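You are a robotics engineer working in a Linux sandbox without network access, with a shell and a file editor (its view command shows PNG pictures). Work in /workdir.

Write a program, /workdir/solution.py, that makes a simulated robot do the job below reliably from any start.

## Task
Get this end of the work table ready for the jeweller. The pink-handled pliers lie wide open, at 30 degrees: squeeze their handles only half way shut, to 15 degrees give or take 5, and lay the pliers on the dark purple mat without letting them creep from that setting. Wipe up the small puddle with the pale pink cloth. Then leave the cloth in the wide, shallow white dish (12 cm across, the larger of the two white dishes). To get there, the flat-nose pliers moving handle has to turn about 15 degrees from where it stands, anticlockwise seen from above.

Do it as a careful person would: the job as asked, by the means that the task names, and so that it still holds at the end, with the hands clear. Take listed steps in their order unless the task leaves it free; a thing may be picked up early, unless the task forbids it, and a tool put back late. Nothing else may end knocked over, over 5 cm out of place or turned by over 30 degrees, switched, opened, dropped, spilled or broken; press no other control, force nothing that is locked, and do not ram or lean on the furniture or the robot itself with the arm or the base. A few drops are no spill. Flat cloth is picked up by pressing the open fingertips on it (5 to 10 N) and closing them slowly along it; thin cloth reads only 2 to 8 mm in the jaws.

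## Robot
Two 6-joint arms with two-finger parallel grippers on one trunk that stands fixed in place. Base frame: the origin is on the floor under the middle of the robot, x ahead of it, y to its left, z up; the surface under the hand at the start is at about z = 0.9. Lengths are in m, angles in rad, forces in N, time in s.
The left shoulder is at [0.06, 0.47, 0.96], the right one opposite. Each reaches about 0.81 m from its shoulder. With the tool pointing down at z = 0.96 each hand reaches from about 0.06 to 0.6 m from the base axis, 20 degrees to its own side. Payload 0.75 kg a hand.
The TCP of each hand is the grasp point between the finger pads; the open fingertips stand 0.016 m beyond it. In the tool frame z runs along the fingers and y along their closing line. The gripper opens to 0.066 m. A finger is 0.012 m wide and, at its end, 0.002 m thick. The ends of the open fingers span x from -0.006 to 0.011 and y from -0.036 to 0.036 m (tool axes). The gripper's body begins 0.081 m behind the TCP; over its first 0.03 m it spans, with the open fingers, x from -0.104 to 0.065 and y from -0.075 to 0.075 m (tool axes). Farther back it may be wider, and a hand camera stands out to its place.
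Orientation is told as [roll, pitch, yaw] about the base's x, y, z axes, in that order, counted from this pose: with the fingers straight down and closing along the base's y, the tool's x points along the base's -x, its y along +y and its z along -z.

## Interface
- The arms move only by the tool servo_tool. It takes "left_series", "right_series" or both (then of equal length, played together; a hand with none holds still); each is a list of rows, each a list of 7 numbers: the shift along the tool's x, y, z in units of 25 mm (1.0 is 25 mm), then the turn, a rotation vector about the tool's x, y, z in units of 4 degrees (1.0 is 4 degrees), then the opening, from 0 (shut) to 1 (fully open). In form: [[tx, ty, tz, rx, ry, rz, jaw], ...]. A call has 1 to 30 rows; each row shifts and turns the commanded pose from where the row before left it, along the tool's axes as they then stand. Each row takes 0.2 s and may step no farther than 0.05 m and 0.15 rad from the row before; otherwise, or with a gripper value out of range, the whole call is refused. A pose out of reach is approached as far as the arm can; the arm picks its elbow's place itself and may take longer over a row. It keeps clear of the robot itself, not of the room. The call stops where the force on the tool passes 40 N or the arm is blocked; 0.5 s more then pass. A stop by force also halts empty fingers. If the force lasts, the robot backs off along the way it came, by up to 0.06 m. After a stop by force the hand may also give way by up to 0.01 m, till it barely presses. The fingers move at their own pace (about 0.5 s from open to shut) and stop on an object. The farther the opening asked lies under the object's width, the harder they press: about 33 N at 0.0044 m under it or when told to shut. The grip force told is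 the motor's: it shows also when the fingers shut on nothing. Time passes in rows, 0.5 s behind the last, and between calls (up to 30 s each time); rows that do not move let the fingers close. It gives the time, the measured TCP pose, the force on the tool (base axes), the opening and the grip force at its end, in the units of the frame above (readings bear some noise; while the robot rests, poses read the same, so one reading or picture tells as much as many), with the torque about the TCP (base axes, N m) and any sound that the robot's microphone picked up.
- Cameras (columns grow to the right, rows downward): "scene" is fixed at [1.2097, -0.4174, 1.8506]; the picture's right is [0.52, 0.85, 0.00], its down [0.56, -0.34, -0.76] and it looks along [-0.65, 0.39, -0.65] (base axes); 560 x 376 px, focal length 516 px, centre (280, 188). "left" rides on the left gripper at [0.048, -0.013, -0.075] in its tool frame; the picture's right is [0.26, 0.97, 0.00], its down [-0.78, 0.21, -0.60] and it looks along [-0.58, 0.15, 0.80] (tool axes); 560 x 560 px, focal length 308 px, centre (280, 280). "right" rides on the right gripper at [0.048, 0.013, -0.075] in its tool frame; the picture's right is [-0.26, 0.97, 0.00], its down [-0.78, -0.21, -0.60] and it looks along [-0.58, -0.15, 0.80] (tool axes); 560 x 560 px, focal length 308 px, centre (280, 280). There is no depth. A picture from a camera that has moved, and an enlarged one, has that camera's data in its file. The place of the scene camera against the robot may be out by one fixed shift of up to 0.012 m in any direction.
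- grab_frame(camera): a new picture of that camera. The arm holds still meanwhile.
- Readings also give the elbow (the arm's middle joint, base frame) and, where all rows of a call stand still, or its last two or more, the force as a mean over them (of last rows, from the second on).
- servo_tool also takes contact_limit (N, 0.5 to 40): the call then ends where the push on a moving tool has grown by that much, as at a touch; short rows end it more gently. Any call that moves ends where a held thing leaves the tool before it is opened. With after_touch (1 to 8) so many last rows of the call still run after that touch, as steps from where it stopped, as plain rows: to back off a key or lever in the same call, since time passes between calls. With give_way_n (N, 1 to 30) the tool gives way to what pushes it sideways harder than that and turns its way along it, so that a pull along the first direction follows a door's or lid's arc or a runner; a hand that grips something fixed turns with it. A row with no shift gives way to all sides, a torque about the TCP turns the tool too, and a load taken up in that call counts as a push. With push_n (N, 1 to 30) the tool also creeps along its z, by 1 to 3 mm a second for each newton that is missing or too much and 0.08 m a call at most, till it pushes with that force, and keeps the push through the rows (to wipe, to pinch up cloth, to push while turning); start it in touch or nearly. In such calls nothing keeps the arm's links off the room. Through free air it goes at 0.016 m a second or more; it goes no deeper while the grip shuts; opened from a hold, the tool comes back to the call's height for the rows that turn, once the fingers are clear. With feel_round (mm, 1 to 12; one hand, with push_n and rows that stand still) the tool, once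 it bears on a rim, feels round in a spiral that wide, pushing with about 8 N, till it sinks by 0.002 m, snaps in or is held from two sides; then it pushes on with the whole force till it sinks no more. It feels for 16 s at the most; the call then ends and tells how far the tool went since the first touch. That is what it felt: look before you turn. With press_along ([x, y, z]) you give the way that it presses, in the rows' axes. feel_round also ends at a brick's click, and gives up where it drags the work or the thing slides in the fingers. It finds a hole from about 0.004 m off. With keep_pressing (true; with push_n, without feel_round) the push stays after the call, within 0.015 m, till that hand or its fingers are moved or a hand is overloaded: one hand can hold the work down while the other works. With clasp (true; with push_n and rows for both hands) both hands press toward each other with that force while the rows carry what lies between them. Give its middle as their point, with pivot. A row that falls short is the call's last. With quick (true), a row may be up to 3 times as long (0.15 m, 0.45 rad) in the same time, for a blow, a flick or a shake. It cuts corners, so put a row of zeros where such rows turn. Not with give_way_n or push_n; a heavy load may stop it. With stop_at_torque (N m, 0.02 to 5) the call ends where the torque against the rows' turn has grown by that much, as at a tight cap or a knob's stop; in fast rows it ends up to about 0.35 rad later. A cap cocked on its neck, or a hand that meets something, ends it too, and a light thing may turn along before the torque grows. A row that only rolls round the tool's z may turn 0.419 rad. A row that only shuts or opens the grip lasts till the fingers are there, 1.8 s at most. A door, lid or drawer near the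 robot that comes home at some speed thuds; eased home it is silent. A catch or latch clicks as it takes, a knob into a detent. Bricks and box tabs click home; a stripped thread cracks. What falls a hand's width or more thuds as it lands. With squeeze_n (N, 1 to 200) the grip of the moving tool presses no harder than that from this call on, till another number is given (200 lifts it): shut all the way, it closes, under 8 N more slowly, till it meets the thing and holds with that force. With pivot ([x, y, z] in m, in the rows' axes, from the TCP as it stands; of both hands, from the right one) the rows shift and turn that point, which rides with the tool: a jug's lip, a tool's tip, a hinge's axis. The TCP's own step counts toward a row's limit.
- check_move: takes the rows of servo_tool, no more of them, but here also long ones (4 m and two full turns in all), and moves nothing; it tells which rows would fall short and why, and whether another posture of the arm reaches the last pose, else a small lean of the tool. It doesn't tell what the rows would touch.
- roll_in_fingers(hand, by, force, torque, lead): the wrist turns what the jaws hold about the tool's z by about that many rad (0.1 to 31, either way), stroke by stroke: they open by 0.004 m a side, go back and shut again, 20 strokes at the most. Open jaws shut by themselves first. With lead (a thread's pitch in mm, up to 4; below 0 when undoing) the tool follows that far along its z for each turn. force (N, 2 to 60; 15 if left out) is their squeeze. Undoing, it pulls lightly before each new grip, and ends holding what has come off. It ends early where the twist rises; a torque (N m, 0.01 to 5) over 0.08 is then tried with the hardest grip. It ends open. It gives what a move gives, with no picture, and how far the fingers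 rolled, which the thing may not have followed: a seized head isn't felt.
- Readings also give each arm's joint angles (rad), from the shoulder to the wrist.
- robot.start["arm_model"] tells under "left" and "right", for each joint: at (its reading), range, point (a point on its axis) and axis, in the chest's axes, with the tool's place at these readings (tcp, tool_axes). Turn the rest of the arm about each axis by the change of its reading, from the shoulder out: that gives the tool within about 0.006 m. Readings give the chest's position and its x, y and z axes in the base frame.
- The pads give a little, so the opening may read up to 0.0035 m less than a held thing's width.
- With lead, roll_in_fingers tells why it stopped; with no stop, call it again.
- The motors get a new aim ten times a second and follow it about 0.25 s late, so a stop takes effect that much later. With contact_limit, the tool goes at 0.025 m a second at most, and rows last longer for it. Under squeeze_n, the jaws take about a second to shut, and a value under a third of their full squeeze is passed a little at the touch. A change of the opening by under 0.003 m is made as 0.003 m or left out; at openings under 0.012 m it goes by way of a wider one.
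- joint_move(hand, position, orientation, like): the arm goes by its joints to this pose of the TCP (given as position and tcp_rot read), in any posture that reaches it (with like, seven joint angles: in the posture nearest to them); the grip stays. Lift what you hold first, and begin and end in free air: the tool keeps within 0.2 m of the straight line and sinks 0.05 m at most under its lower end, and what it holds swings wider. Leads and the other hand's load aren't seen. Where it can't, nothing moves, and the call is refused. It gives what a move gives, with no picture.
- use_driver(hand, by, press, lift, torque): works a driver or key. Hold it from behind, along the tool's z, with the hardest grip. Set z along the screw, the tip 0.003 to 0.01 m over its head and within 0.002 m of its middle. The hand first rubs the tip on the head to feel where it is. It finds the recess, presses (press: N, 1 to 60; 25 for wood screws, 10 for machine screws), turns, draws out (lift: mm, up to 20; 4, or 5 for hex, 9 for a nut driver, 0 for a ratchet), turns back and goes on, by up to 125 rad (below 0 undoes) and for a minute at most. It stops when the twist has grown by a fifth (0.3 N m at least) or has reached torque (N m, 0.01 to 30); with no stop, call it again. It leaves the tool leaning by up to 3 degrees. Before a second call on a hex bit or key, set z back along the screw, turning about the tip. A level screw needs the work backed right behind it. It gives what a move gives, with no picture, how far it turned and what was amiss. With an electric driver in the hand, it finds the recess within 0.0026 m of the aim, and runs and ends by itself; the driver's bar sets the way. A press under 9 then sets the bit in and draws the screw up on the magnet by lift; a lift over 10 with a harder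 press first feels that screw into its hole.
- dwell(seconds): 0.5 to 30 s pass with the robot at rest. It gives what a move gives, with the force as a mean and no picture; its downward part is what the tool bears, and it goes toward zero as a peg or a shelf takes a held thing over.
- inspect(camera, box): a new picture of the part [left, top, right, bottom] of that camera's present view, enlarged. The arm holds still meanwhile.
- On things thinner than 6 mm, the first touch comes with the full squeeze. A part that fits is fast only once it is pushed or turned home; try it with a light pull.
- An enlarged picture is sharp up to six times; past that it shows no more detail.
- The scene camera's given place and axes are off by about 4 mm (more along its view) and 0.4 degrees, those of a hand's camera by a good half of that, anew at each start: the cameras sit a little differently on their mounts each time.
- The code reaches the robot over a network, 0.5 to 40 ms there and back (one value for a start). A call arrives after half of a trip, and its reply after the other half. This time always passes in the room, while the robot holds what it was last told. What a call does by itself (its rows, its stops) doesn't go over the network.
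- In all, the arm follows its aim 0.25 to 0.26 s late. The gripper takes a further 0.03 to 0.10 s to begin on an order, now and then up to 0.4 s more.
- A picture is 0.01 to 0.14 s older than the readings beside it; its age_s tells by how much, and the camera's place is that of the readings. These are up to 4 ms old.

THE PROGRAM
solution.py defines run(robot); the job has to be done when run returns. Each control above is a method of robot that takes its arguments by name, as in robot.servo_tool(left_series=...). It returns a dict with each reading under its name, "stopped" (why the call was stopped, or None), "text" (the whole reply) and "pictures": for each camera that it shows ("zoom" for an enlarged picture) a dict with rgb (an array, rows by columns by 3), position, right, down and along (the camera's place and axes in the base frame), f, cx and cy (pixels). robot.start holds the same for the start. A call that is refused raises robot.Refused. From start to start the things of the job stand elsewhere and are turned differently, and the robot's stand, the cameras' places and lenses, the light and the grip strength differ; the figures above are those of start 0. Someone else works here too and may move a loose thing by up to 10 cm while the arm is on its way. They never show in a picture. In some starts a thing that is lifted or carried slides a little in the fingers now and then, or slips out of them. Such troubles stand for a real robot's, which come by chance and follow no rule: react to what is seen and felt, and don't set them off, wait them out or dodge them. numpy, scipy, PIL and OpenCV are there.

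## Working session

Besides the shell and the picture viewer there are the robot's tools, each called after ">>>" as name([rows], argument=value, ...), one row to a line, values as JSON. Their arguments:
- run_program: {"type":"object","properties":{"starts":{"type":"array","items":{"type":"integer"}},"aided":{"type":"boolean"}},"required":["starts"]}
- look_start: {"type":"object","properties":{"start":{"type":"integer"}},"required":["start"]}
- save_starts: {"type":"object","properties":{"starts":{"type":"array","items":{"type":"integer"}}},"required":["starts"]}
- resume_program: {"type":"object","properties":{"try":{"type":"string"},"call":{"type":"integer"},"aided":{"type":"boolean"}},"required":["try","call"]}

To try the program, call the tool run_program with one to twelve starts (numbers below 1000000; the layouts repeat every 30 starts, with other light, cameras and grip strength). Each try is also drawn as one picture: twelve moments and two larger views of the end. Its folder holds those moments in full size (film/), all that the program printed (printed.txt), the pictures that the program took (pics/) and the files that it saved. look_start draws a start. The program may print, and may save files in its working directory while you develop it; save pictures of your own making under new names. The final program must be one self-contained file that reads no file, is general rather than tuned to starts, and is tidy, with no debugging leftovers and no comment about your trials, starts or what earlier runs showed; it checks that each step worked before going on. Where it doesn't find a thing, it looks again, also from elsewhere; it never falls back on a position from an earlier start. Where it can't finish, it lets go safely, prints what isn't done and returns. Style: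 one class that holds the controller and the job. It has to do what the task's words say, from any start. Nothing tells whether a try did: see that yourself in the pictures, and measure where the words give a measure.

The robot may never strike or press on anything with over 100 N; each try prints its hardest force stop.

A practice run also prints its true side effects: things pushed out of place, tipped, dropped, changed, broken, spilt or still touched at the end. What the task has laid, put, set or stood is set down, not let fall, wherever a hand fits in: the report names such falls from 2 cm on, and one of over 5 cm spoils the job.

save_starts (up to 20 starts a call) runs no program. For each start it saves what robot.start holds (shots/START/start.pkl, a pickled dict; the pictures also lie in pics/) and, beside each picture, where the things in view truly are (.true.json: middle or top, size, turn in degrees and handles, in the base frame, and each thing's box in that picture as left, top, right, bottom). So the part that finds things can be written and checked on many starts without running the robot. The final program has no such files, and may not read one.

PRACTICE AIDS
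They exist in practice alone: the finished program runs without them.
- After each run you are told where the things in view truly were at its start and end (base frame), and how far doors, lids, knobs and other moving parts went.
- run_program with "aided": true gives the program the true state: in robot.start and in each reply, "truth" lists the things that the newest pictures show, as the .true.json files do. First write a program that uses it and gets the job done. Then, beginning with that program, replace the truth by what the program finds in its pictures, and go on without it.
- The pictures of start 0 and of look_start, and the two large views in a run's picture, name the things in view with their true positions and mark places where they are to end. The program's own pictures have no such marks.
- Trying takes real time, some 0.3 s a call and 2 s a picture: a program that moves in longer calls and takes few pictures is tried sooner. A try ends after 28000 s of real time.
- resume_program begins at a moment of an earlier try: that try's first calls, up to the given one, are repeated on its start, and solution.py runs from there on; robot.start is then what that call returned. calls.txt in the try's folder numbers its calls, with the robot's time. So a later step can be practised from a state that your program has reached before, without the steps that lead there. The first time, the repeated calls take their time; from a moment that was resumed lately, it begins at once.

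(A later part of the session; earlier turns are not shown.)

```bash
cd /workdir && cat src/b_core.py
```

```text
class Job:
    """The controller and the job."""

    def __init__(self, robot):
        self.robot = robot
        self.state = dict(robot.start)
        self.command = {hand: self.reading(hand) for hand in HANDS}
        self.jaw = {hand: min(OPENING, self.state[hand + '_gripper_width']) for hand in HANDS}
        self.error = {hand: (np.eye(3), np.zeros(3)) for hand in HANDS}     # true pose against the reading
        self.located = set()
        self.mount = {}
        self.grips = 0
        self.area = AREA
        self.map = [make_view(robot.start['pictures']['scene'])]
        self.obstacles = np.zeros((0, 4))
        self.pliers = self.mat = self.cloth = self.puddle = self.dish = self.room = None
        self.shoulder, self.links = {}, {}
        for hand in HANDS:
            model = robot.start['arm_model'][hand]
            points = np.array([model['point'][1], model['point'][3], model['point'][5], model['tcp']])
            self.shoulder[hand] = np.array(self.state['chest position']) + points[0]
            self.links[hand] = np.linalg.norm(np.diff(points, axis=0), axis=1)
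        self.rest = {hand: self.resting_pose(hand) for hand in HANDS}

    # ---- readings and motion

    def note(self, reply):
        self.state.update(reply)
        return reply

    def reading(self, hand):
        return (np.array(self.state[hand + '_position']),
                Rotation.from_euler('xyz', self.state[hand + '_tcp_rot']).as_matrix() @ DOWN)

    def width(self, hand):
        return self.state[hand + '_gripper_width']

    def pose(self, hand):
        """Where the hand truly is, in the map's frame."""
        (position, axes), (rotation, shift) = self.reading(hand), self.error[hand]
        return position + shift, rotation @ axes

    def for_motors(self, hand, position, axes):
        rotation, shift = self.error[hand]
        return position - shift, rotation.T @ axes

    def outward(self, hand, position):
        return bearing(position - self.shoulder[hand])

    def between(self, hand, start, end, step):
        """Poses on a straight way whose turn stays within the wrist's range."""
        swings, yaws = [], []
        for position, axes in (start, end):
            swing, yaw = swing_and_yaw(axes)
            outward = self.outward(hand, position - self.links[hand][2] * axes[:, 2])
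            swings.append(swing)
            yaws.append(outward + wrap(yaw - outward))
        angle = abs(yaws[1] - yaws[0]) + np.linalg.norm(swings[1] - swings[0])
        count = int(max(1, np.ceil(np.linalg.norm(end[0] - start[0]) / step), np.ceil(angle / min(0.14, 5 * step))))
        return [(start[0] + (end[0] - start[0]) * t,
                 turn(swings[0] + (swings[1] - swings[0]) * t) @ turn((yaws[0] + (yaws[1] - yaws[0]) * t) * UP) @ DOWN)
                for t in np.arange(1, count + 1) / count]

    def play(self, hand, poses, jaws=None, **options):
        """Command these poses (as the motors count them), one row each or as few as a row's limits allow;
        gives why it stopped, if it did."""
        pending = list(zip(poses, [self.jaw[hand]] * len(poses) if jaws is None else jaws))
        while pending:
            rows = []
            while pending and len(rows) < 30:
                (position, axes), self.jaw[hand] = pending[0]
                last, last_axes = self.command[hand]
                shift, rotation = position - last, rotvec(last_axes.T @ axes)
                excess = max(np.linalg.norm(shift) / 0.048, np.linalg.norm(rotation) / 0.145)
                if excess > 1:
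                    shift, rotation = shift / excess, rotation / excess
                else:
                    pending.pop(0)
                rows.append([*(last_axes.T @ shift / 0.025).tolist(), *(np.degrees(rotation) / 4).tolist(),
                             float(np.clip(self.jaw[hand] / OPENING, 0, 1))])
                self.command[hand] = last + shift, last_axes @ turn(rotation)
            stopped = self.note(self.robot.servo_tool(**{hand + '_series': rows}, **options))['stopped']
            astray = np.linalg.norm(self.command[hand][0] - self.reading(hand)[0]) > 0.03
            if stopped or astray or 'push_n' in options:
                self.command[hand] = self.reading(hand)
            if stopped:
                return stopped
        return None

    def go(self, hand, position, axes, step=0.03, **options):
        return self.play(hand, self.between(hand, self.command[hand], self.for_motors(hand, position, axes), step),
                         **options)

    def nudge(self, hand, shift, rotation=np.eye(3), step=0.02, **options):
        """Move the command by so much, whatever the arm's lag."""
        position, axes = self.command[hand]
        return self.play(hand, self.between(hand, (position, axes), (position + shift, rotation @ axes), step),
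                         **options)

    def settle(self, hand, position, axes, within=0.0015):
        """Work off what the soft joints leave of a move."""
        for _ in range(4):
            now, now_axes = self.pose(hand)
            shift, rotation = position - now, rotvec(axes @ now_axes.T)
            if np.linalg.norm(shift * [1, 1, 0.25]) < within and np.linalg.norm(rotation) < 10 * within:
                return
            self.nudge(hand, shift * [0.9, 0.9, 0.7], turn(0.8 * rotation))

    def sink(self, hand, position, axes):
        """Come down to a pose in short steps, each of which also works off the drift that the joints' friction brings."""
        for _ in range(14):
            now, now_axes = self.pose(hand)
            shift = position - now
            blocked = self.command[hand][0][2] < self.reading(hand)[0][2] - 0.012
            self.log('   sink', shift * 1000, round((self.command[hand][0][2] - self.reading(hand)[0][2]) * 1000, 1))
            if shift[2] > -0.002 or blocked:
                return
            drop = 0.001 if np.linalg.norm(shift[:2]) > 0.004 else min(0.004, -shift[2])
            self.nudge(hand, at_height(0.9 * shift, -drop), turn(0.8 * rotvec(axes @ now_axes.T)))

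    def set_jaw(self, hand, opening, rows=1, **options):
        jaws = list(np.linspace(self.jaw[hand], opening, rows + 1)[1:])
        return self.play(hand, [self.command[hand]] * rows, jaws, **options)

    def ease_jaw(self, hand, opening):
        """Move the fingers in the shortest steps they can make, so that they push a light thing but don't kick it."""
        steps = max(1, int(abs(opening - self.jaw[hand]) / JAW_STEP))
        jaws = list(np.repeat(np.linspace(self.jaw[hand], opening, steps + 1)[1:], 3))
        return self.play(hand, [self.command[hand]] * len(jaws), jaws)

    def glide(self, hand, position, axes):
        """Go to a pose at the same height and lean in short stretches, making up after each for the joints' sag."""
        start, goal = self.reading(hand), self.for_motors(hand, position, axes)
        way = self.between(hand, start, goal, 0.011)
        turns = np.unwrap([swing_and_yaw(a)[1] for _, a in [start] + way])
        poses = [(p, self.error[hand][0].T @ turn((t - turns[-1]) * UP) @ axes) for (p, _), t in zip(way, turns[1:])]
        for first in range(0, len(poses), 4):
            lag = self.command[hand][0][2] - self.reading(hand)[0][2]
            stopped = self.play(hand, [(p + np.clip(lag, 0.008, 0.025) * UP, a) for p, a in poses[first:first + 4]])
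            show(self, hand, 'glide')
            if stopped:
                return stopped
        return None

    def pushing(self, hand, force):
        """The options of a move during which the hand bears straight down with this force."""
        return {'push_n': force, 'press_along': (self.command[hand][1].T @ -UP).tolist()}

    def slide(self, hand, points, force, step=0.008):
        """Draw the fingertips over the table through these points, bearing down on it."""
        position, axes = self.pose(hand)
        way = np.vstack([position + TIP * axes[:, 2], *points]) * [1, 1, 0]
        shifts = [p - way[0] for a, b in zip(way, way[1:])
                  for p in np.linspace(a, b, 2 + int(np.linalg.norm(b - a) / step))[1:]]
        for part in np.array_split(np.diff([np.zeros(3)] + shifts, axis=0), len(shifts) // 30 + 1):
            position, axes = self.command[hand]
            if self.play(hand, [(position + shift, axes) for shift in np.cumsum(part, 0)], **self.pushing(hand, force)):
                return False
        return True

    # ---- planning

    def arm_balls(self, hand, position, axes):
        """Balls that hold the arm at a pose (as the motors count it), its stretch, and the wrist's bend and twist."""
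        upper, fore, tool = self.links[hand]
        shoulder, wrist = self.shoulder[hand], position - tool * axes[:, 2]
        stretch = np.linalg.norm(wrist - shoulder)
        along = (wrist - shoulder) / stretch
        foot = (upper ** 2 - fore ** 2 + stretch ** 2) / (2 * stretch)
        elbow = shoulder + foot * along + np.sqrt(max(upper ** 2 - foot ** 2, 0)) * unit(UP - along * along[2])
        forearm = unit(wrist - elbow)
        hinge = np.cross(forearm, axes[:, 2])
        links = np.vstack([np.linspace(shoulder, elbow, 5), np.linspace(elbow, wrist, 8)])
        balls = np.vstack([np.c_[links, np.full(len(links), 0.045)],
                           np.c_[position + HAND_BALLS[:, :3] @ axes.T, HAND_BALLS[:, 3]]])
        return balls, stretch, np.arccos(np.clip(forearm @ axes[:, 2], -1, 1)), np.arctan2(hinge @ axes[:, 0], hinge @ axes[:, 1])

    def clearance(self, hand, balls):
        """The gap between an arm and the tall things on the table."""
        if not len(self.obstacles):
            return 1.0
        gaps = np.linalg.norm(balls[:, None, :3] + self.error[hand][1] - self.obstacles[:, :3], axis=2)
        return float((gaps - balls[:, 3:] - self.obstacles[:, 3]).min())

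    def strain(self, hand, position, axes):
        """How awkward a true pose is for an arm; infinite where it can't or mustn't go."""
        position, axes = self.for_motors(hand, position, axes)
        balls, stretch, bend, twist = self.arm_balls(hand, position, axes)
        gap = self.clearance(hand, balls)
        yaw = wrap(swing_and_yaw(axes)[1] - self.outward(hand, balls[12, :3]))
        if (not 0.2 < stretch <= STRETCH or not 0.35 < bend < 2.1 or max(abs(twist), abs(yaw)) > 2.95 or gap < 0.02
                or (balls[13:, 2] - balls[13:, 3]).min() < TABLE + 0.012):
            return np.inf
        return 12 * max(0.0, stretch - 0.565) + 12 * max(0.0, 0.06 - gap) + max(0.0, abs(twist) - 2.8)

    def within_reach(self, hand, position, axes):
        """The position, drawn toward the shoulder as far as the arm's length asks."""
        inward = -heading(self.outward(hand, position))
        for _ in range(60):
            if self.arm_balls(hand, *self.for_motors(hand, position, axes))[1] <= STRETCH - 0.003:
                break
            position = position + 0.003 * inward
        return position

    def stance(self, hand, points, grip=TIP * UP, most=40, yaw=None):
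        """The cost and the tool axes with which a point of the tool gets to all these points most easily."""
        outward = self.outward(hand, np.mean(points, 0))
        best = np.inf, None
        for lean in np.radians(np.arange(0, most + 1, 4)):
            for side in np.radians([0, 15, -15, 30, -30, 45, -45, 65, -65]):
                for twist in ([0] if yaw is None else [0, 0.25, -0.25]):
                    cost = lean + 0.1 * abs(side) + abs(twist)
                    axes = aim(outward + side if yaw is None else yaw + twist, lean, outward + side)
                    for point in points:
                        if cost < best[0]:
                            cost += self.strain(hand, point - axes @ grip, axes) / len(points)
                    if cost < best[0]:
                        best = cost, axes
        return best

    def tucked(self, hand, outward, height=0.2):
        return at_height(self.shoulder[hand] + 0.22 * heading(outward), TABLE + height), aim(outward)

    def waypoints(self, hand, ends):
        """Poses in free air from which a way between these two ends may be made up."""
        poses = []
        for position, axes in ends:
            outward = self.outward(hand, position - self.links[hand][2] * axes[:, 2])
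            height = max(position[2], TABLE + 0.1)
            poses += [(self.within_reach(hand, at_height(position + 0.06 * heading(outward + side), height), axes), axes)
                      for side in np.radians([90, -90, 135, -135, 180])]
            poses += [(at_height(self.shoulder[hand] + reach * heading(outward + side), TABLE + 0.18), aim(outward + side))
                      for reach in (0.22, 0.34, 0.46) for side in (0, -0.25, 0.25)]
        return poses

    def travel(self, hand, position, axes, step=0.035):
        """Go to a pose over the table, with the other arm out of the way."""
        self.park(other(hand))
        return self.route(hand, position, axes, step)

    def route(self, hand, position, axes, step=0.035):
        """Go to a pose in free air by a short way that passes no tall thing; a load stays over the table if it can."""
        def gap(pose):
            return self.clearance(hand, self.arm_balls(hand, *pose)[0])

        def length(a, b):
            astray = not self.holds_nothing(hand) and b[0][0] < self.area[0] + 0.07
            return np.linalg.norm(b[0] - a[0]) + 0.1 * np.linalg.norm(rotvec(b[1] @ a[1].T)) + 0.03 + 0.5 * astray

        ends = [self.command[hand], self.for_motors(hand, position, axes)]
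        for wanted in (0.04, 0.025, 0.012):
            allowed = min(wanted, gap(ends[0]) - 0.003, gap(ends[1]) - 0.003)
            queue, stops, reached = [(0.0, 0.0, [0, 1])], ends[:], set()
            while queue:
                _, gone, way = heapq.heappop(queue)
                if way[-1] in reached:
                    continue
                if all(gap(pose) >= allowed for pose in self.between(hand, stops[way[-2]], stops[way[-1]], 0.02)):
                    if way[-1] == 1:
                        self.log('travel', hand, way, wanted, round(allowed, 3))
                        return self.play(hand, [pose for a, b in zip(way, way[1:])
                                                for pose in self.between(hand, stops[a], stops[b], step)])
                    reached.add(way[-1])
                elif len(stops) == 2:
                    stops += [pose for pose in self.waypoints(hand, ends) if gap(pose) > allowed]
                    way = [0]
                else:
                    continue
                for index in range(1, len(stops)):
                    farther = gone + length(stops[way[-1]], stops[index])
                    heapq.heappush(queue, (farther + length(stops[index], ends[1]) * (index > 1), farther, way + [index]))
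        raise RuntimeError(f'there is no clear way for the {hand} hand')

    def holds_nothing(self, hand):
        return self.jaw[hand] > 0 or self.width(hand) < 0.0008

    def resting_pose(self, hand):
        """The drawn-in pose in which an arm hides least of the table from the scene camera."""
        camera = self.map[0]['position']
        rays = unit(plane_grid((0.3, 0.7, -0.35, 0.45), 0.04, TABLE).reshape(-1, 3) - camera)
        options = []
        for away in np.radians([10, 25, 40, 55, -5]):
            pose = self.tucked(hand, away * np.sign(self.shoulder[hand][1]))
            balls = self.arm_balls(hand, *pose)[0]
            gaps = np.linalg.norm(np.cross(balls[:, None, :3] - camera, rays), axis=2)
            options.append(((gaps < balls[:, 3:] + 0.01).any(0).sum(), pose))
        return min(options, key=lambda option: option[0])[1]

    def park(self, hand):
        position, axes = self.rest[hand]
        if np.linalg.norm(self.command[hand][0] - position) > 0.03:
            self.rise(hand, 0.08)
            if not len(self.obstacles):
                self.play(hand, self.between(hand, self.command[hand],
                                             self.tucked(hand, self.outward(hand, self.command[hand][0])), 0.035))
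            rotation, shift = self.error[hand]
            self.route(hand, position + shift, rotation @ axes)

    def rise(self, hand, height):
        """Draw the hand up till its TCP is about so high over the table."""
        position, axes = self.pose(hand)
        if position[2] < TABLE + height - 0.01:
            goal = at_height(position, TABLE + height + 0.01)
            self.go(hand, self.within_reach(hand, goal, axes), axes, step=0.015)

    def touch_down(self, hand, surface, force=3.0):
        """Let the hand sink till it bears on a surface at this height; tells whether it got there."""
        for _ in range(5):
            position, axes = self.pose(hand)
            gap = position[2] + TIP * axes[2, 2] - surface
            self.play(hand, [self.command[hand]] * int(np.clip(3 + gap / 0.0013, 4, 30)), **self.pushing(hand, force))
            sunk = position[2] - self.pose(hand)[0][2]
            self.log('touch: gap', round(gap * 1000, 1), 'sunk', round(sunk * 1000, 1), self.state[hand + '_ft_force'])
            if sunk < 0.0008 and gap < 0.02:
                break
        return gap - sunk < 0.006

    # ---- pictures

    def scene_view(self, point=None, reach=0.1):
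        """A new picture from the scene camera, enlarged round a point if one is given."""
        if point is None:
            return make_view(self.note(self.robot.grab_frame(camera='scene'))['pictures']['scene'], self.area)
        whole = self.map[0]
        corners = project(whole, [point + [a * reach, b * reach, 0] for a in (-1, 1) for b in (-1, 1)])[0]
        size = np.array(whole['image'].shape[1::-1])
        low = np.clip(corners.min(0), 0, size - 40)
        high = np.clip(corners.max(0), low + 40, size)
        reply = self.note(self.robot.inspect(camera='scene', box=[int(v) for v in (*low, *high)]))
        return make_view(reply['pictures']['zoom'], self.area)

    def hand_view(self, hand):
        """A new picture from a hand's camera, posed by the readings and the known errors."""
        view = make_view(self.note(self.robot.grab_frame(camera=hand))['pictures'][hand], self.area)
        position, axes = self.reading(hand)
        view.update(position=axes.T @ (view['position'] - position), axes=axes.T @ view['axes'])
        if hand not in self.mount and self.width(hand) > 0.04:
            shift = mount_error(view, self.width(hand))
            if shift is not None:
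                self.mount[hand] = shift
        position, axes = self.pose(hand)
        return dict(view, position=position + axes @ (view['position'] + self.mount.get(hand, 0.0)),
                    axes=axes @ view['axes'])

    def correct(self, hand, view, better):
        """Take the better pose of a hand's camera as a measure of that hand's error."""
        position, axes = self.pose(hand)
        rotation = better['axes'] @ view['axes'].T
        read_position, read_axes = self.reading(hand)
        self.error[hand] = (turn(rotvec(rotation @ axes @ read_axes.T)),
                            better['position'] + rotation @ (position - view['position']) - read_position)

    def look(self, hand):
        """A hand's picture, matched to the map where that gives a sure and plausible match."""
        view = self.hand_view(hand)
        height = view['position'][2] - TABLE
        ahead = onto_plane(view, view['centre'] * [1, 0.7], TABLE)
        self.map[2:] = self.map[2:][-2:] + [self.scene_view(at_height(ahead, TABLE), min(0.04 + height, 0.25))]
        better, likeness = match_to_map(view, self.map, 0.024 if hand in self.located else 0.056,
                                        self.cloth is not None and self.cloth['height'] > 0.02)
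        before = self.error[hand]
        self.correct(hand, view, better)
        rotation, shift = self.error[hand]
        sure = likeness > 0.56 and np.linalg.norm(rotvec(rotation)) < 0.16 and (abs(shift) < [0.045, 0.045, 0.02]).all()
        if hand in self.located and likeness < 0.7:
            sure = sure and np.linalg.norm(rotvec(rotation @ before[0].T)) < 0.08 and np.linalg.norm(shift - before[1]) < 0.018
        self.log('look', hand, round(likeness, 2), sure, 'error', np.degrees(rotvec(rotation)), shift * 1000)
        if not sure:
            self.error[hand] = before
            return view
        self.located.add(hand)
        return better

    def viewpoint(self, hand, point, distance, yaw=None):
        """A pose, at about this yaw if one is given, whose camera sees a point over and between the fingertips."""
        for farther in (0.0, 0.05, 0.12):
            sight = np.array([0.035 - 0.4 * (distance + farther), 0, distance + farther])
            axes = self.stance(hand, [point], sight, 48, yaw)[1]
            if axes is not None:
                return point - axes @ sight, axes
        raise RuntimeError(f'the {hand} hand cannot get a view of {np.round(point[:2], 2)}')

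    def nearer_hand(self, point):
        return min(HANDS, key=lambda hand: np.linalg.norm(point[:3] - self.shoulder[hand]))

    def views(self, near):
        """Ever more pictures: from the scene camera, then with the arms out of its way, then from the hands."""
        for moved in ((), HANDS):
            for hand in moved:
                self.park(hand)
            if near is not None:
                yield self.scene_view(at_height(near, TABLE), 0.17)
            yield self.scene_view()
        points = [[x, y, TABLE] for x in (0.4, 0.56) for y in (-0.28, -0.1, 0.08, 0.26)]
        for point in np.array(points if near is None else [at_height(near, TABLE)] + points):
            hand = self.nearer_hand(point)
            self.rise(hand, 0.08)
            self.set_jaw(hand, OPENING)
            self.travel(hand, *self.viewpoint(hand, point, 0.2))
            yield self.look(hand)

    def seek(self, name, finder, near=None):
        """Look for a thing, with both hands free, till the finder has it."""
        for view in self.views(near):
            found = finder(view)
            if found is not None:
                return found
        raise RuntimeError(f'the {name} cannot be found')
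```

```bash
cd /workdir && cat src/d_cloth.py src/e_job.py src/dev.py; cat mk.sh final.py
```

```text
    # ---- the cloth

    def holder(self):
        return next((hand for hand in HANDS if not self.holds_nothing(hand)), None)

    def whole_cloth(self, view, near=None):
        """The cloth in a view that shows most of its edge, on whatever it lies; or None."""
        area = np.array([self.area[0] + MARGIN, REACH[0] + 0.08, self.area[2] + MARGIN, REACH[1] + 0.08])
        if near is not None:
            area = np.clip(around(near, 0.19), area[[0, 0, 2, 2]], area[[1, 1, 3, 3]])
        view = dict(view, area=area)
        cloth = find_cloth(view)
        if cloth is not None and self.dish is not None and np.linalg.norm(cloth['middle'] - self.dish) < DISH_RADIUS:
            cloth = find_cloth(view, self.dish[2])
        self.log('   cloth', cloth and (cloth['middle'] * 1000, round(cloth['shown'], 2), round(cloth['height'] * 1000)), TC(self))
        return cloth if cloth is not None and cloth['shown'] > 0.6 else None

    def upright_over(self, hand, spot):
        """The cost and the tool axes for taking up or putting down the cloth at a spot."""
        return self.stance(hand, [spot + 0.01 * UP, spot + HANG * UP], most=60)

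    def pinch_cloth(self, hand):
        """Press the open fingertips on the middle of the cloth, shut them slowly and lift it."""
        self.rise(hand, 0.08)
        self.set_jaw(hand, OPENING)
        for distance in (0.16, 0.22, 0.19):
            spot = self.cloth['middle']
            self.travel(hand, *self.viewpoint(hand, spot, distance))
            self.cloth = self.whole_cloth(self.look(hand), spot) or self.whole_cloth(self.map[-1], spot) or self.cloth
            if hand in self.located and np.linalg.norm(self.cloth['middle'] - spot) < 0.04:
                break
        spot = self.cloth['middle']
        axes = self.upright_over(hand, spot)[1]
        if axes is None:
            return
        hover = spot + (0.025 + self.cloth['height']) * UP - TIP * axes[:, 2]
        self.travel(hand, hover, axes, step=0.02)
        self.settle(hand, hover, axes, 0.004)
        overlap = cloth_overlap(self.hand_view(hand), self.cloth)
        self.log('   overlap', round(overlap, 2), TC(self))
        show(self, hand, 'hover')
        if overlap < 0.6:
            self.rise(hand, 0.1)
            return
        if self.cloth['height'] > 0.02:
            self.set_jaw(hand, 0.046)
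        self.touch_down(hand, spot[2])
        self.play(hand, [self.command[hand]] * 4, **self.pushing(hand, 7))
        self.set_jaw(hand, 0.0, rows=12, **self.pushing(hand, 7))
        show(self, hand, 'pinched')
        self.rise(hand, HANG + TIP)
        show(self, hand, 'lifted')

    def hang_over(self, hand, spot):
        """Bring the hanging cloth over a spot."""
        axes = self.upright_over(hand, spot)[1]
        if axes is None:
            raise RuntimeError(f'the {hand} hand cannot reach {np.round(spot[:2], 2)}')
        position = spot + HANG * UP - TIP * axes[:, 2]
        if not self.travel(hand, position, axes, step=0.025):
            self.settle(hand, position, axes, 0.004)

    def put_cloth_down(self, hand, spot):
        """Lower the hanging cloth till it lies in a heap, let it go and draw the hand back."""
        above, axes = self.pose(hand)
        position = spot + 0.034 * UP - TIP * axes[:, 2]
        self.go(hand, position, axes, step=0.008)
        self.settle(hand, position, axes, 0.004)
        show(self, hand, 'lowered')
        self.set_jaw(hand, 0.04, rows=6)
        self.nudge(hand, -0.03 * axes[:, 2], step=0.008)
        self.go(hand, above, axes, step=0.015)
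        self.cloth = dict(self.cloth, middle=spot)
        self.park(hand)

    def put_cloth_aside(self):
        """Free the hand that holds the cloth, if one does."""
        if self.holder():
            self.hang_over(self.holder(), self.room)
        if self.holder():
            self.put_cloth_down(self.holder(), self.room)

    def take_cloth(self, hand):
        """Get the cloth into this hand, by way of the other hand and the table if need be."""
        for _ in range(8):
            if self.holder() == hand:
                return
            self.put_cloth_aside()
            self.cloth = self.seek('cloth', self.whole_cloth, self.cloth and self.cloth['middle'])
            picker = hand if self.upright_over(hand, self.cloth['middle'])[0] < 1.1 else self.nearer_hand(self.cloth['middle'])
            self.pinch_cloth(picker)
        raise RuntimeError('the cloth cannot be picked up')

    def wiping_stance(self, hand, wet):
        return self.stance(hand, [wet.mean(0) + 0.026 * heading(k * np.pi / 2) for k in range(4)], most=48)

    def wipe(self, hand, wet):
        """Set the cloth down beside the wet place, slide it in and rub in circles."""
        middle, axes = wet.mean(0), self.wiping_stance(hand, wet)[1]
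        if axes is None:
            raise RuntimeError('the puddle is out of reach')
        side = bearing(self.cloth['middle'] - middle)
        start = middle + 0.075 * heading(side)
        self.travel(hand, start + HANG * UP - TIP * axes[:, 2], axes, step=0.02)
        if self.holder() and not self.go(hand, start + 0.02 * UP - TIP * axes[:, 2], axes, step=0.01):
            self.touch_down(hand, TABLE)
            show(self, hand, 'wipe start')
            circles = [middle + (0.018 if k < 8 else 0.03) * heading(side + np.pi + k * np.pi / 4) for k in range(19)]
            self.slide(hand, circles + [middle + 0.03 * heading(side)], 4)
            show(self, hand, 'wipe end')
        self.rise(hand, HANG + TIP)
        self.cloth = dict(self.cloth, middle=start)

    def drops(self, view):
        return find_drops(view, self.puddle.mean(0))

    def dry_table(self):
        """Wipe up the puddle, and again what a look shows to be left of it."""
        self.survey_again()
        wet = self.puddle
        for wipes in range(1, 5):
            costs = {hand: self.wiping_stance(hand, wet)[0] for hand in HANDS}
            stower = self.nearer_hand(self.dish)
            hand = stower if costs[stower] < 0.7 else min(HANDS, key=costs.get)
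            self.log('wipe costs', costs)
            self.take_cloth(hand)
            self.wipe(hand, wet)
            wet = None
            if self.holder() == stower:
                self.hang_over(stower, self.room)
                wet = self.drops(self.scene_view(self.puddle.mean(0), 0.17))
            if wet is None:
                self.put_cloth_aside()
                wet = self.seek('place of the puddle', self.drops, self.puddle.mean(0))
            self.log('DROPS', len(wet) * 0.04, wet.mean(0) * 1000 if len(wet) else '')
            if len(wet) < DROPS * wipes:
                return
        raise RuntimeError('the table is still wet')

    def near_dish(self, view):
        dish = find_dish(view, self.dish)
        self.log('   dish', None if dish is None else dish * 1000, TD(self))
        return dish

    def hang_over_dish(self, hand):
        """Bring the cloth over the dish, following that if it has been moved; tells whether it hangs there."""
        for _ in range(4):
            self.hang_over(hand, self.dish)
            aimed, seen = self.dish, self.near_dish(self.scene_view(self.dish, 0.19))
            if seen is None:
                self.hang_over(hand, self.room)
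                seen = self.near_dish(self.scene_view(aimed, 0.19))
                if seen is None:
                    return False
                self.hang_over(hand, seen)
            self.dish = seen
            if np.linalg.norm(seen - aimed) < 0.012 or not self.holder():
                break
        return self.holder() == hand

    def stow_cloth(self):
        """Lay the cloth in the dish, till a look with the hands clear shows it there."""
        for _ in range(5):
            hand = self.nearer_hand(self.dish)
            self.take_cloth(hand)
            if self.hang_over_dish(hand):
                self.put_cloth_down(hand, self.dish)
            self.put_cloth_aside()
            if self.cloth_stowed():
                return
        raise RuntimeError('the cloth does not lie well in the dish')

    def cloth_stowed(self):
        def judge(view):
            dish = self.near_dish(view)
            return None if dish is None else (dish, cloth_in_dish(view, dish))

        self.dish, inside = self.seek('dish', judge, self.dish)
        self.log('STOWED', inside, TC(self))
        return inside

    # ---- the job

    def survey(self):
        """Draw the arms in, map the table and find the press, which the arms have to keep clear of."""
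        self.area = find_table(self.map[0])
        for hand in HANDS:
            self.park(hand)
            self.set_jaw(hand, OPENING)
        self.map = [self.scene_view()]
        self.map.append(self.scene_view(MIDDLE, 0.26))
        press = find_press(self.map[0])
        for outward in (-0.9, -0.4, -0.1, -0.6):
            if press is None:
                self.travel('left', self.tucked('left', outward, 0.24)[0], aim(outward, 0.2, outward))
                press = find_press(self.look('left'))
        if press is None:
            raise RuntimeError('the press, which stands in the way of the left arm, cannot be found')
        self.obstacles = np.vstack([np.linspace(*rod, 10) for rod in PRESS_RODS]) + np.r_[press, 0]
        self.log('press', press * 1000)
        self.park('left')

    def survey_again(self):
        """With the pliers out of the way, map the table anew and find the puddle, the dish and room for the cloth."""
        for hand in HANDS:
            self.park(hand)
        self.map[1:] = [self.scene_view(MIDDLE, 0.26)]
        self.room = find_room(self.scene_view(), list(self.shoulder.values()))
        self.puddle = self.seek('puddle', find_puddle)
        self.dish = self.seek('dish', find_dish)
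        self.log('puddle', self.puddle.mean(0) * 1000, len(self.puddle) * 0.04, 'dish', self.dish * 1000, 'room', self.room * 1000)

    def let_go(self):
        """Set down what a hand holds and draw the hands up."""
        for hand in HANDS:
            if not self.holds_nothing(hand):
                self.touch_down(hand, TABLE)
                self.ease_jaw(hand, 0.031)
            self.rise(hand, 0.15)

    def work(self):
        """Take the steps in their order, each of which checks its result, and tell what is left undone."""
        steps = [(self.tend_pliers, 'laying the pliers half shut on the mat'),
                 (self.dry_table, 'wiping up the puddle'),
                 (self.stow_cloth, 'leaving the cloth in the dish'),
                 (self.check_pliers, 'making sure that the pliers still lie half shut on the mat')]
        try:
            self.survey()
            while steps:
                self.ckpt(steps[0][0].__name__)
                steps[0][0]()
                steps.pop(0)
            for hand in HANDS:
                self.park(hand)
        except Exception as trouble:
            self.log(__import__('traceback').format_exc())
            print(f'Stopped: {trouble}. Not done: {"; ".join(name for _, name in steps) or "drawing the arms in"}.')
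            self.let_go()
        else:
            print('Done: the pliers lie half shut on the mat, the table is dry and the cloth is in the dish.')


def run(robot):
    Job(robot).work()


import pickle as _pk
np.set_printoptions(precision=1, suppress=True, linewidth=200)
_LOG = []
_TXT = open('dev.txt', 'w')
def _log(self, *a):
    print(f"[{self.state['time_s']:.0f}s #{len(_LOG)}]", *a, file=_TXT, flush=True)
Job.log = _log
class _Rec:
    def __init__(s, r): s.r = r; s.start = r.start; s.Refused = r.Refused; _LOG.append(('start', {}, dict(r.start)))
    def __getattr__(s, n):
        def f(**k):
            rep = getattr(s.r, n)(**k); _LOG.append((n, k, rep))
            if rep.get('stopped'): print('      STOP', len(_LOG) - 1, n, rep['stopped'], file=_TXT, flush=True)
            return rep
        return f
def T(job, name, key='centre'):
    for n, k, rep in reversed(_LOG):
        for o in rep.get('truth', []):
            if o['name'] == name and key in o: return o
def show(job, h, tag=''):
    p, R = job.pose(h); sw, yaw = swing_and_yaw(R); s = job.state
    m = T(job, 'flat-nose pliers moving handle'); b = T(job, 'flat-nose pliers')
    job.log(tag, 'p', p * 1000, 'swing', np.degrees(sw[:2]), 'yaw %.1f' % np.degrees(yaw), 'F', s[h + '_ft_force'], 'w %.1f g %.1f' % (job.width(h) * 1000, s[h + '_grip_force']),
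            '' if m is None or b is None else f"TRUE piv {m['pivot']} open {m['now']} yaw {b['yaw']} tilt {b['tilt']}")
def pl(p): return 'None' if p is None else f"{p[0] * [1000, 1000, 1000, 57.3, 57.3]} q={p[1]:.2f}"
def _ckpt(self, name):
    self.log('CKPT', name, 'call', len(_LOG) - 1)
    _pk.dump({k: v for k, v in self.__dict__.items() if k != 'robot'}, open(f'ckpt_{name}.pkl', 'wb'))
Job.ckpt = _ckpt
def resumed(robot, run, name):
    j = Job(robot); st = dict(robot.start)
    j.__dict__.update(_pk.load(open(f'/workdir/runs/{run}/ckpt_{name}.pkl', 'rb'))); j.state.update(st)
    return j
def C(j):
    c = T(j, 'polishing cloth')
    return {k: c[k] for k in c if k not in ('name', 'box', 'corners')}
def run(robot):
    try:
        main(_Rec(robot))
    finally:
        _pk.dump(_LOG, open('log.pkl', 'wb'))
def TP(j):
    m = T(j, 'flat-nose pliers moving handle'); b = T(j, 'flat-nose pliers')
    return '' if m is None or b is None else f"TRUE {m['pivot']} open {m['now']} yaw {b['yaw']} tilt {b['tilt']}"
def TM(j):
    m = T(j, 'bead mat', 'yaw')
    return '' if m is None else f"TRUE {m.get('centre') or m.get('top')} {m['yaw']}"
def TC(j):
    m = T(j, 'polishing cloth', 'name')
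    return '' if m is None else f"TRUE {m.get('centre') or m.get('top')} {m.get('size')}"
def TD(j):
    m = T(j, 'drip dish', 'name')
    return '' if m is None else f"TRUE {m.get('centre') or m.get('top')}"
cd /workdir; cat src/a_head.py src/b_core.py src/c_pliers.py $( [ -f src/d_cloth.py ] && echo src/d_cloth.py ) $( [ -f src/e_job.py ] && echo src/e_job.py ) src/dev.py exp.py > solution.py; python3 -m py_compile solution.py
"""Build the final solution.py: the sources without their logging lines."""
import re
text=''.join(open(f'/workdir/src/{n}.py').read() for n in ('a_head','b_core','c_pliers','d_cloth','e_job'))
text=''.join(l for l in text.splitlines(True) if not re.match(r'\s*(self\.log\(|show\(self|self\.ckpt\()',l))
open('/workdir/solution.py','w').write(text)
compile(text,'solution.py','exec')
print(len(text.splitlines()),'lines; longest',max(map(len,text.splitlines())))
```

```bash
cd /workdir && cat src/c_pliers.py; sed -n 305,326p src/a_head.py; cat util.py ed.py; cat t35.py; cat exp.py | head -60
```

```text
    # ---- the pliers

    def surface_under(self, pliers):
        return self.mat[2] if inside_mat(self.mat, pliers_middle(pliers)) > 0 else TABLE

    def see_pliers(self, hand, matched=True):
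        """Find the pliers in a hand's picture; their size in it also tells the hand's height."""
        view = self.look(hand) if matched else self.hand_view(hand)
        surface = self.surface_under(self.pliers)
        found = find_pliers(view, surface, np.r_[self.pliers[:2], surface + PLIERS_HALF_HEIGHT, self.pliers[3:]])
        if found is None or found['overlap'] < 0.85:
            anew = find_pliers(view, surface)
            if anew is not None and (found is None or anew['overlap'] > found['overlap']):
                found = anew
        self.log('   pliers', found and (found['pose'] * [1000, 1000, 1000, 57.3, 57.3], round(found['scale'], 3), round(found['overlap'], 2), round(found['shown'], 2)), TP(self))
        if found is None:
            return False
        self.pliers = found['pose']
        if found['shown'] > 0.5:
            pivot = self.pliers[:3]
            self.correct(hand, view, dict(view, position=pivot + (view['position'] - pivot) * found['scale']))
        return True

    def view_pliers(self, hand, yaw):
        """Bring a hand's camera over the pliers and look, following them if they have been moved."""
        self.rise(hand, 0.055)
        self.set_jaw(hand, OPENING)
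        for _ in range(3):
            middle = self.pliers[:3] + 0.04 * heading(self.pliers[3])
            if self.travel(hand, *self.viewpoint(hand, middle, 0.085, yaw)) or not self.see_pliers(hand):
                return False
            if np.linalg.norm(self.pliers[:3] + 0.04 * heading(self.pliers[3]) - middle) < 0.025:
                break
        return True

    def plan_setting(self, hand):
        """The pose that has the fingertips outside the two grips or, if these are shut too far, between them; or None."""
        along = self.pliers[3]
        spot = self.pliers[:3] + (0.026 if self.pliers[4] > HALF_SHUT else 0.06) * heading(along)
        options = []
        for skew in np.radians([0, 4, -4, 8, -8, 12, -12]):
            for pitch in np.radians(np.arange(-27, 28, 3)):
                for roll in np.radians([0, 3, -3]):
                    axes = turn(roll * heading(along)) @ aim(along + np.pi + skew, pitch, along + skew)
                    position = spot - axes @ PAD_EDGE
                    cost = self.strain(hand, position + 0.012 * UP, axes) + abs(pitch) + 2 * abs(skew) + 5 * abs(roll)
                    options.append((cost, position, axes))
        best = min(options, key=lambda option: option[0])
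        return None if best[0] == np.inf else best[1:]

    def plan_grip(self, hand):
        """The pose for a grip on one handle from which the pliers can be laid on the mat, or None.
        The fingers close where that handle lies when the pliers are just half shut."""
        options = []
        for side in (1, -1):
            along = self.pliers[3] + side * (HALF_SHUT - self.pliers[4] / 2 + HOLD[2])
            spot = self.pliers[:3] + turn((along - side * HOLD[2]) * UP) @ (HOLD * [1, side, 0])
            for flip in (np.pi, 0.0):
                for pitch in np.radians(np.arange(-36, 37, 4)):
                    for roll in np.radians([0, 4, -4, 8, -8]):
                        axes = turn(roll * heading(along)) @ aim(along + flip, pitch, along)
                        position = spot - axes @ PAD
                        cost = self.strain(hand, position + 0.012 * UP, axes) + abs(pitch) + 3 * abs(roll)
                        options.append((cost + 0.3 * (flip == 0), position, axes))
        plans = [(cost + self.plan_laying(hand, position, axes)[0], position, axes)
                 for cost, position, axes in sorted(options, key=lambda option: option[0])[:30]]
        best = min(plans, key=lambda plan: plan[0])
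        return None if best[0] == np.inf else best[1:]

    def plan_laying(self, hand, position, axes):
        """For a hand that holds the pliers at this pose: the cost of laying them along the middle of the mat,
        and the poses of the hand and of the pliers then."""
        middle, plans = at_height(self.mat, self.mat[2] + PLIERS_HALF_HEIGHT), []
        for off in (0, 0.15, -0.15, 0.3, -0.3, 0.6, -0.6, 1.0, -1.0):
            for along in self.mat[3] + off + np.array([0, np.pi]):
                angle = wrap(along - self.pliers[3])
                rotation = turn(angle * UP)
                moved, moved_axes = middle + rotation @ (position - pliers_middle(self.pliers)), rotation @ axes
                swing = abs(wrap(swing_and_yaw(moved_axes)[1] - self.outward(hand, moved))
                            - wrap(swing_and_yaw(axes)[1] - self.outward(hand, position)))
                plans.append((2 * abs(off) + 0.08 * swing + self.strain(hand, moved + 0.02 * UP, moved_axes),
                              moved, moved_axes,
                              np.r_[middle + rotation @ (self.pliers[:3] - pliers_middle(self.pliers)), along, self.pliers[4]]))
        return min(plans, key=lambda plan: plan[0])

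    def plan_drawing(self, hand):
        """The pose that has the fingertips between the handles, or None."""
        spot = self.pliers[:3] + 0.05 * heading(self.pliers[3])
        axes = self.stance(hand, [spot + 0.012 * UP], PAD, 52)[1]
        return None if axes is None else (spot - axes @ PAD, axes)

    def close_in(self, hand, plan, opening):
        """Bring the fingertips down at the pliers, planning anew at each look; gives the last planned pose or None."""
        step = plan(hand)
        if step is None or not self.view_pliers(hand, swing_and_yaw(step[1])[1]):
            return None
        for height in (0.035, 0.035, 0.035, 0.018, 0.018, 0.018):
            step = plan(hand)
            if step is None:
                return None
            goal, axes = step[0] + height * UP, step[1]
            position, now = self.pose(hand)
            aside, askew = np.linalg.norm((position - goal)[:2]), np.linalg.norm(rotvec(axes @ now.T))
            if height > 0.02 and aside < 0.012 and askew < 0.1 and position[2] < goal[2] + 0.02:
                continue
            if height < 0.02 and self.jaw[hand] != opening:
                self.rise(hand, 0.05)
                self.set_jaw(hand, opening)
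            if height < 0.02 and aside < 0.003 and askew < 0.05 and position[2] < goal[2] + 0.008:
                break
            if aside > 0.03 or askew > 0.3:
                self.rise(hand, 0.06)
                self.travel(hand, self.within_reach(hand, at_height(goal, TABLE + 0.07), axes), axes)
            goal = self.within_reach(hand, goal, axes)
            self.go(hand, goal, axes, step=0.015)
            self.settle(hand, goal, axes, 0.0015 if height < 0.02 else 0.004)
            show(self, hand, 'close_in')
            if not self.see_pliers(hand, matched=False):
                return None
        step = plan(hand)
        if step is None or np.linalg.norm((self.pose(hand)[0] - step[0])[:2]) > 0.012:
            return None
        self.sink(hand, step[0] + 0.003 * UP, step[1])
        landed = self.touch_down(hand, self.surface_under(self.pliers))
        # Fingertips that bear on the table drag the soft arm aside as they close.
        self.nudge(hand, 0.005 * UP)
        show(self, hand, f'landed {landed}')
        return step if landed else None

    def squeeze_pliers(self, hand):
        """Squeeze the handles half shut, looking after each step. Once in touch the fingers take short bites,
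        each with a run-up, as they cannot make a short step and a long one would kick the loose joint shut."""
        if self.close_in(hand, self.plan_setting, OPENING) is None:
            return
        height = self.reading(hand)[0][2]
        for _ in range(30):
            if not self.see_pliers(hand, matched=False) or self.pliers[4] < HALF_SHUT + np.radians(1.2):
                break
            position, axes = self.pose(hand)
            along = (position + axes @ PAD_EDGE - self.pliers[:3]) @ heading(self.pliers[3])
            span, final = (span_across_grips(opening, along) for opening in (self.pliers[4], HALF_SHUT))
            risen = self.reading(hand)[0][2] - height
            if self.width(hand) < span - 0.012:
                break
            if risen > 0.002:
                self.nudge(hand, -risen * UP)
            elif self.jaw[hand] - JAW_STEP > span + 0.001:
                self.set_jaw(hand, self.jaw[hand] - JAW_STEP)
            else:
                goal = self.jaw[hand] - np.clip(0.6 * (span - final), 0.0006, 0.0015)
                self.set_jaw(hand, self.width(hand) + 0.004)
                self.set_jaw(hand, goal)
            show(self, hand, 'squeezed')
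        self.ease_jaw(hand, OPENING)

    def spread_pliers(self, hand):
        """Open handles that have gone too far shut, from between them."""
        if self.close_in(hand, self.plan_setting, 0.016) is None:
            return
        for _ in range(18):
            if not self.see_pliers(hand, matched=False) or self.pliers[4] > HALF_SHUT - np.radians(1.5):
                break
            self.set_jaw(hand, self.jaw[hand] + JAW_STEP)
            show(self, hand, 'spread')
        self.set_jaw(hand, max(0.016, self.width(hand) - 0.012))

    def draw_pliers_nearer(self, hand):
        """Slide pliers that lie too far off for a grip toward the arm."""
        if self.close_in(hand, self.plan_drawing, 0.0) is not None:
            position, axes = self.pose(hand)
            shift = -0.07 * heading(self.outward(hand, position))
            self.slide(hand, [position + TIP * axes[:, 2] + shift], 1.5, 0.005)
            self.pliers[:3] += 0.5 * shift
            show(self, hand, 'drawn')

    def see_mat(self, hand):
        """Find the mat again from two sides, as a hand over it hides a part from each; tells whether it was seen."""
        seen = False
        for view in (self.scene_view(self.mat[:3], 0.19), self.hand_view(hand)):
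            mat = find_mat(view, self.mat)
            self.log('   mat', None if mat is None else mat * [1000, 1000, 1000, 57.3], TM(self))
            if mat is not None:
                self.mat, seen = mat, True
        return seen

    def carry_pliers(self, hand):
        """Take the pliers by one handle, which leaves their joint unloaded, and set them down on the mat."""
        step = self.close_in(hand, self.plan_grip, 0.031)
        if step is None:
            return
        self.ease_jaw(hand, 0.0135)
        show(self, hand, 'eased')
        self.set_jaw(hand, 0.0)
        show(self, hand, 'gripped')
        # A grip that lies off its place has turned the handle with it; each new try is judged less strictly.
        position, axes = self.pose(hand)
        aside = abs((position + axes @ PAD - step[0] - step[1] @ PAD) @ axes[:, 1])
        self.grips += 1
        self.log('aside', round(aside * 1000, 1))
        if 0.006 < self.width(hand) < 0.018 and aside < 0.002 + 0.0008 * self.grips:
            self.move_to_mat(hand)
        self.ease_jaw(hand, 0.031)
        show(self, hand, 'open')

    def move_to_mat(self, hand):
        """Lift the held pliers a little, bring them over the mat, wherever that lies by then, and lower them."""
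        held, lying = self.pose(hand), self.pliers
        lost = self.go(hand, self.within_reach(hand, held[0] + 0.035 * UP, held[1]), held[1], step=0.008)
        for _ in range(6):
            short = held[0][2] + CARRY - self.pose(hand)[0][2]
            if not lost and short > 0.004:
                lost = self.nudge(hand, min(short, 0.01) * UP, step=0.005)
        show(self, hand, 'lifted')
        for _ in range(4):
            cost, goal, axes, laid = self.plan_laying(hand, *held)
            if lost or cost == np.inf or np.linalg.norm((goal - self.pose(hand)[0])[:2]) < 0.015:
                break
            lost = self.glide(hand, at_height(goal, held[0][2] + CARRY), axes) or self.holds_nothing(hand)
            lying = laid
            self.see_mat(hand)
        if not lost and not self.holds_nothing(hand):
            if cost < np.inf:
                self.settle(hand, goal + 0.02 * UP, axes, 0.003)
                lying = laid
            self.touch_down(hand, self.surface_under(lying), 2.0)
            show(self, hand, 'set')
        self.pliers = lying

    def pliers_on_mat(self):
        ends = [line[-1] for line in grip_lines(self.pliers)] + [self.pliers[:3] - 0.04 * heading(self.pliers[3])]
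        return inside_mat(self.mat, pliers_middle(self.pliers)) > 0.03 and inside_mat(self.mat, ends).min() > -0.022

    def tend_pliers(self):
        """Squeeze the pliers half shut and lay them on the mat, till a close look shows both."""
        self.mat = self.seek('mat', find_mat, self.mat)
        self.pliers = self.seek('pliers', find_pliers, self.pliers)['pose']
        hand, seen = self.nearer_hand(self.mat), False
        for _ in range(12):
            miss, placed = self.pliers[4] - HALF_SHUT, self.pliers_on_mat()
            self.log('TEND', seen, round(np.degrees(miss), 1), placed)
            if seen or not placed:
                if abs(miss) > LEEWAY:
                    action, plan = self.squeeze_pliers if miss > 0 else self.spread_pliers, self.plan_setting
                elif not placed:
                    action, plan = self.carry_pliers, self.plan_grip
                else:
                    return
                (action if plan(hand) else self.draw_pliers_nearer)(hand)
            seen = self.view_pliers(hand, swing_and_yaw(self.pose(hand)[1])[1])
            if not seen:
                self.pliers = self.seek('pliers', find_pliers, self.pliers)['pose']
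            if not seen or inside_mat(self.mat, pliers_middle(self.pliers)) > -0.03 and not self.see_mat(hand):
                self.mat, seen = self.seek('mat', find_mat, self.mat), False
        raise RuntimeError('the pliers could not be brought half shut onto the mat')

    def check_pliers(self):
        """Look at the pliers once more, and tend them again if they or the mat have been moved since."""
        self.mat = self.seek('mat', find_mat, self.mat)
        self.pliers = self.seek('pliers', lambda view: find_pliers(view, self.mat[2]), self.pliers)['pose']
        self.log('CHECK', self.pliers * [1000, 1000, 1000, 57.3, 57.3], self.pliers_on_mat(), TP(self))
        if not self.pliers_on_mat() or abs(self.pliers[4] - HALF_SHUT) > 1.3 * LEEWAY:
            self.tend_pliers()


def match_to_map(view, scene_views, search, heaped):
    """Correct a hand camera's pose so that its picture lies on the scene camera's; gives it and the likeness.
    Once the cloth is heaped it is left out, as it then looks different from each side."""
    def flat(source):
        image, seen = from_above(source, grid)
        return image, seen & ~grow(cloth_colour(image) & heaped, int(0.008 / cell))

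    prior = view
    height = view['position'][2] - TABLE
    middle = view['position'] + at_height(view['axes'][:, 2], 0) * height * 0.8
    total, likeness = np.zeros(6), 0.0
    finest = float(np.clip(height / 130, 0.0011, 0.002))
    for cell, rounds in ((0.004, 7), ((0.004 * finest) ** 0.5, 5), (finest, 4)):
        grid = plane_grid(around(middle, 1.15 * height + search), cell, TABLE)
        chart, charted = np.zeros(grid.shape, np.float32), np.zeros(grid.shape[:2], bool)
        for scene in scene_views:
            image, seen = flat(scene)
            chart[seen] = image[seen]
            charted |= seen
        charted &= grow(chart[..., 0] - chart[..., 2] > 45, int(0.02 / cell))
import pickle, json, numpy as np, cv2
def load(s): return pickle.load(open(f'/workdir/shots/{s}/start.pkl','rb'))
def truth(s,cam='scene'): return json.load(open(f'/workdir/shots/{s}/pics/000_{cam}.true.json'))['things']
def save(name,rgb): cv2.imwrite('/workdir/v/'+name, cv2.cvtColor(np.ascontiguousarray(rgb),cv2.COLOR_RGB2BGR))
def grid(ims,n):
    h=max(i.shape[0] for i in ims); w=max(i.shape[1] for i in ims)
    rows=(len(ims)+n-1)//n
    out=np.zeros((rows*h,n*w,3),np.uint8)
    for k,i in enumerate(ims):
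        out[(k//n)*h:(k//n)*h+i.shape[0],(k%n)*w:(k%n)*w+i.shape[1]]=i
    return out
def proj(pic, P):
    d = np.asarray(P, float) - pic['position']
    z = d @ pic['along']
    return np.stack([pic['cx'] + pic['f'] * (d @ pic['right']) / z, pic['cy'] + pic['f'] * (d @ pic['down']) / z], -1)
def rect(pic, c, ang, half, res, z):
    n=int(2*half/res)
    a=(np.arange(n)+0.5)*res-half
    U,V=np.meshgrid(a,-a)
    P=np.stack([c[0]+U*np.cos(ang)-V*np.sin(ang), c[1]+U*np.sin(ang)+V*np.cos(ang), np.full_like(U,z)],-1)
    q=proj(pic,P).astype(np.float32)-0.5
    return cv2.remap(pic['rgb'],q[...,0],q[...,1],cv2.INTER_LINEAR)
def log(run): return pickle.load(open(f'/workdir/runs/{run}/log.pkl','rb'))
def sheet(run, name='a.png', n=4, w=400, sel=None, first=0, last=10**9):
    L=log(run); ims=[]
    for i,(m,k,r) in enumerate(L):
        if m in('grab_frame','inspect') and first<=i<=last and (sel is None or sel(i,m,k)):
            p=list(r['pictures'].values())[-1]['rgb']
            s=w/max(p.shape[:2]); p=cv2.resize(p,None,fx=s,fy=s,interpolation=cv2.INTER_AREA).copy()
            cv2.putText(p,str(i),(4,18),0,0.6,(255,0,0),2); ims.append(p)
    save(name,grid(ims,n))
def sub(path, old, new, count=1):
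    s=open('/workdir/src/'+path).read()
    assert s.count(old)>=1, (path, old[:60])
    assert count!=1 or s.count(old)==1, ('many', path, old[:60])
    open('/workdir/src/'+path,'w').write(s.replace(old,new))
def between(path, a, b, new):
    s=open('/workdir/src/'+path).read()
    i=s.index(a); j=s.index(b,i) if b else len(s)
    open('/workdir/src/'+path,'w').write(s[:i]+new+s[j:])
import util, numpy as np, cv2, pickle
exec(open('src/a_head.py').read())
run='029_start21'; L=util.log(run); ck=pickle.load(open(f'runs/{run}/ckpt_dry_table.pkl','rb')); area=ck['area']; print(np.round(area,3))
print([(i,m,k.get('camera')) for i,(m,k,r) in enumerate(L) if 184<i<206 and m!='servo_tool'])
ims=[]
for i in (0,186,188,203):
    p=list(L[i][2]['pictures'].values())[-1] if i else L[0][2]['pictures']['scene']
    v=make_view(p,area); ims.append(cv2.resize(p['rgb'],(480,int(480*p['rgb'].shape[0]/p['rgb'].shape[1])),interpolation=cv2.INTER_AREA))
    g,w,b=wetness(v,area); im=np.clip(128+w*1000,0,255).astype(np.uint8)*b; ims.append(cv2.resize(im[::-1,::-1],None,fx=0.85,fy=0.85)[...,None].repeat(3,2))
    pd=find_puddle(v); print(i,None if pd is None else (pd.mean(0).round(3),len(pd)*0.04))
util.save('a.png',util.grid(ims,4))
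def main(robot):
    Job(robot).work()
```

```bash
cd /workdir && python3 t35.py; ls runs | tr '\n' ' ' | cut -c1-3000
```

```text
[ 0.22   0.86  -0.324  0.6  ]
[(186, 'inspect', 'scene'), (187, 'grab_frame', 'scene'), (188, 'grab_frame', 'scene'), (189, 'grab_frame', 'scene'), (192, 'grab_frame', 'right'), (193, 'inspect', 'scene'), (194, 'grab_frame', 'scene'), (196, 'grab_frame', 'scene'), (199, 'grab_frame', 'right'), (200, 'inspect', 'scene'), (203, 'grab_frame', 'right'), (204, 'inspect', 'scene'), (205, 'grab_frame', 'scene')]
0 (array([0.499, 0.035, 0.9  ]), 16.44)
186 None
188 None
203 (array([0.51 , 0.024, 0.9  ]), 17.28)
003_start4 004_start20 004_start5 006_start1 006_start12 006_start22 006_start26 007_start5 008_start15 008_start5 009_start15 010_start15 011_start15 012_start15 013_start15 014_start1 014_start12 014_start22 014_start31 014_start34 014_start39 014_start40 014_start47 014_start7 014_start9 015_start15 016_start4 016_start5 017_start4 018_start15 018_start4 019_start0 019_start11 019_start12 019_start39 020_start0 020_start12 020_start2 020_start22 020_start3 020_start31 021_start0 021_start31 022_start0 022_start31 023_start0 023_start31 024_start10 024_start13 024_start14 024_start15 024_start4 024_start5 024_start6 024_start7 024_start8 024_start9 028_start16 028_start17 028_start18 028_start19 028_start22 028_start31 028_start4 028_start6 029_start20 029_start21 029_start23 029_start24 029_start25 029_start26 029_start27 029_start28 029_start29 
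```

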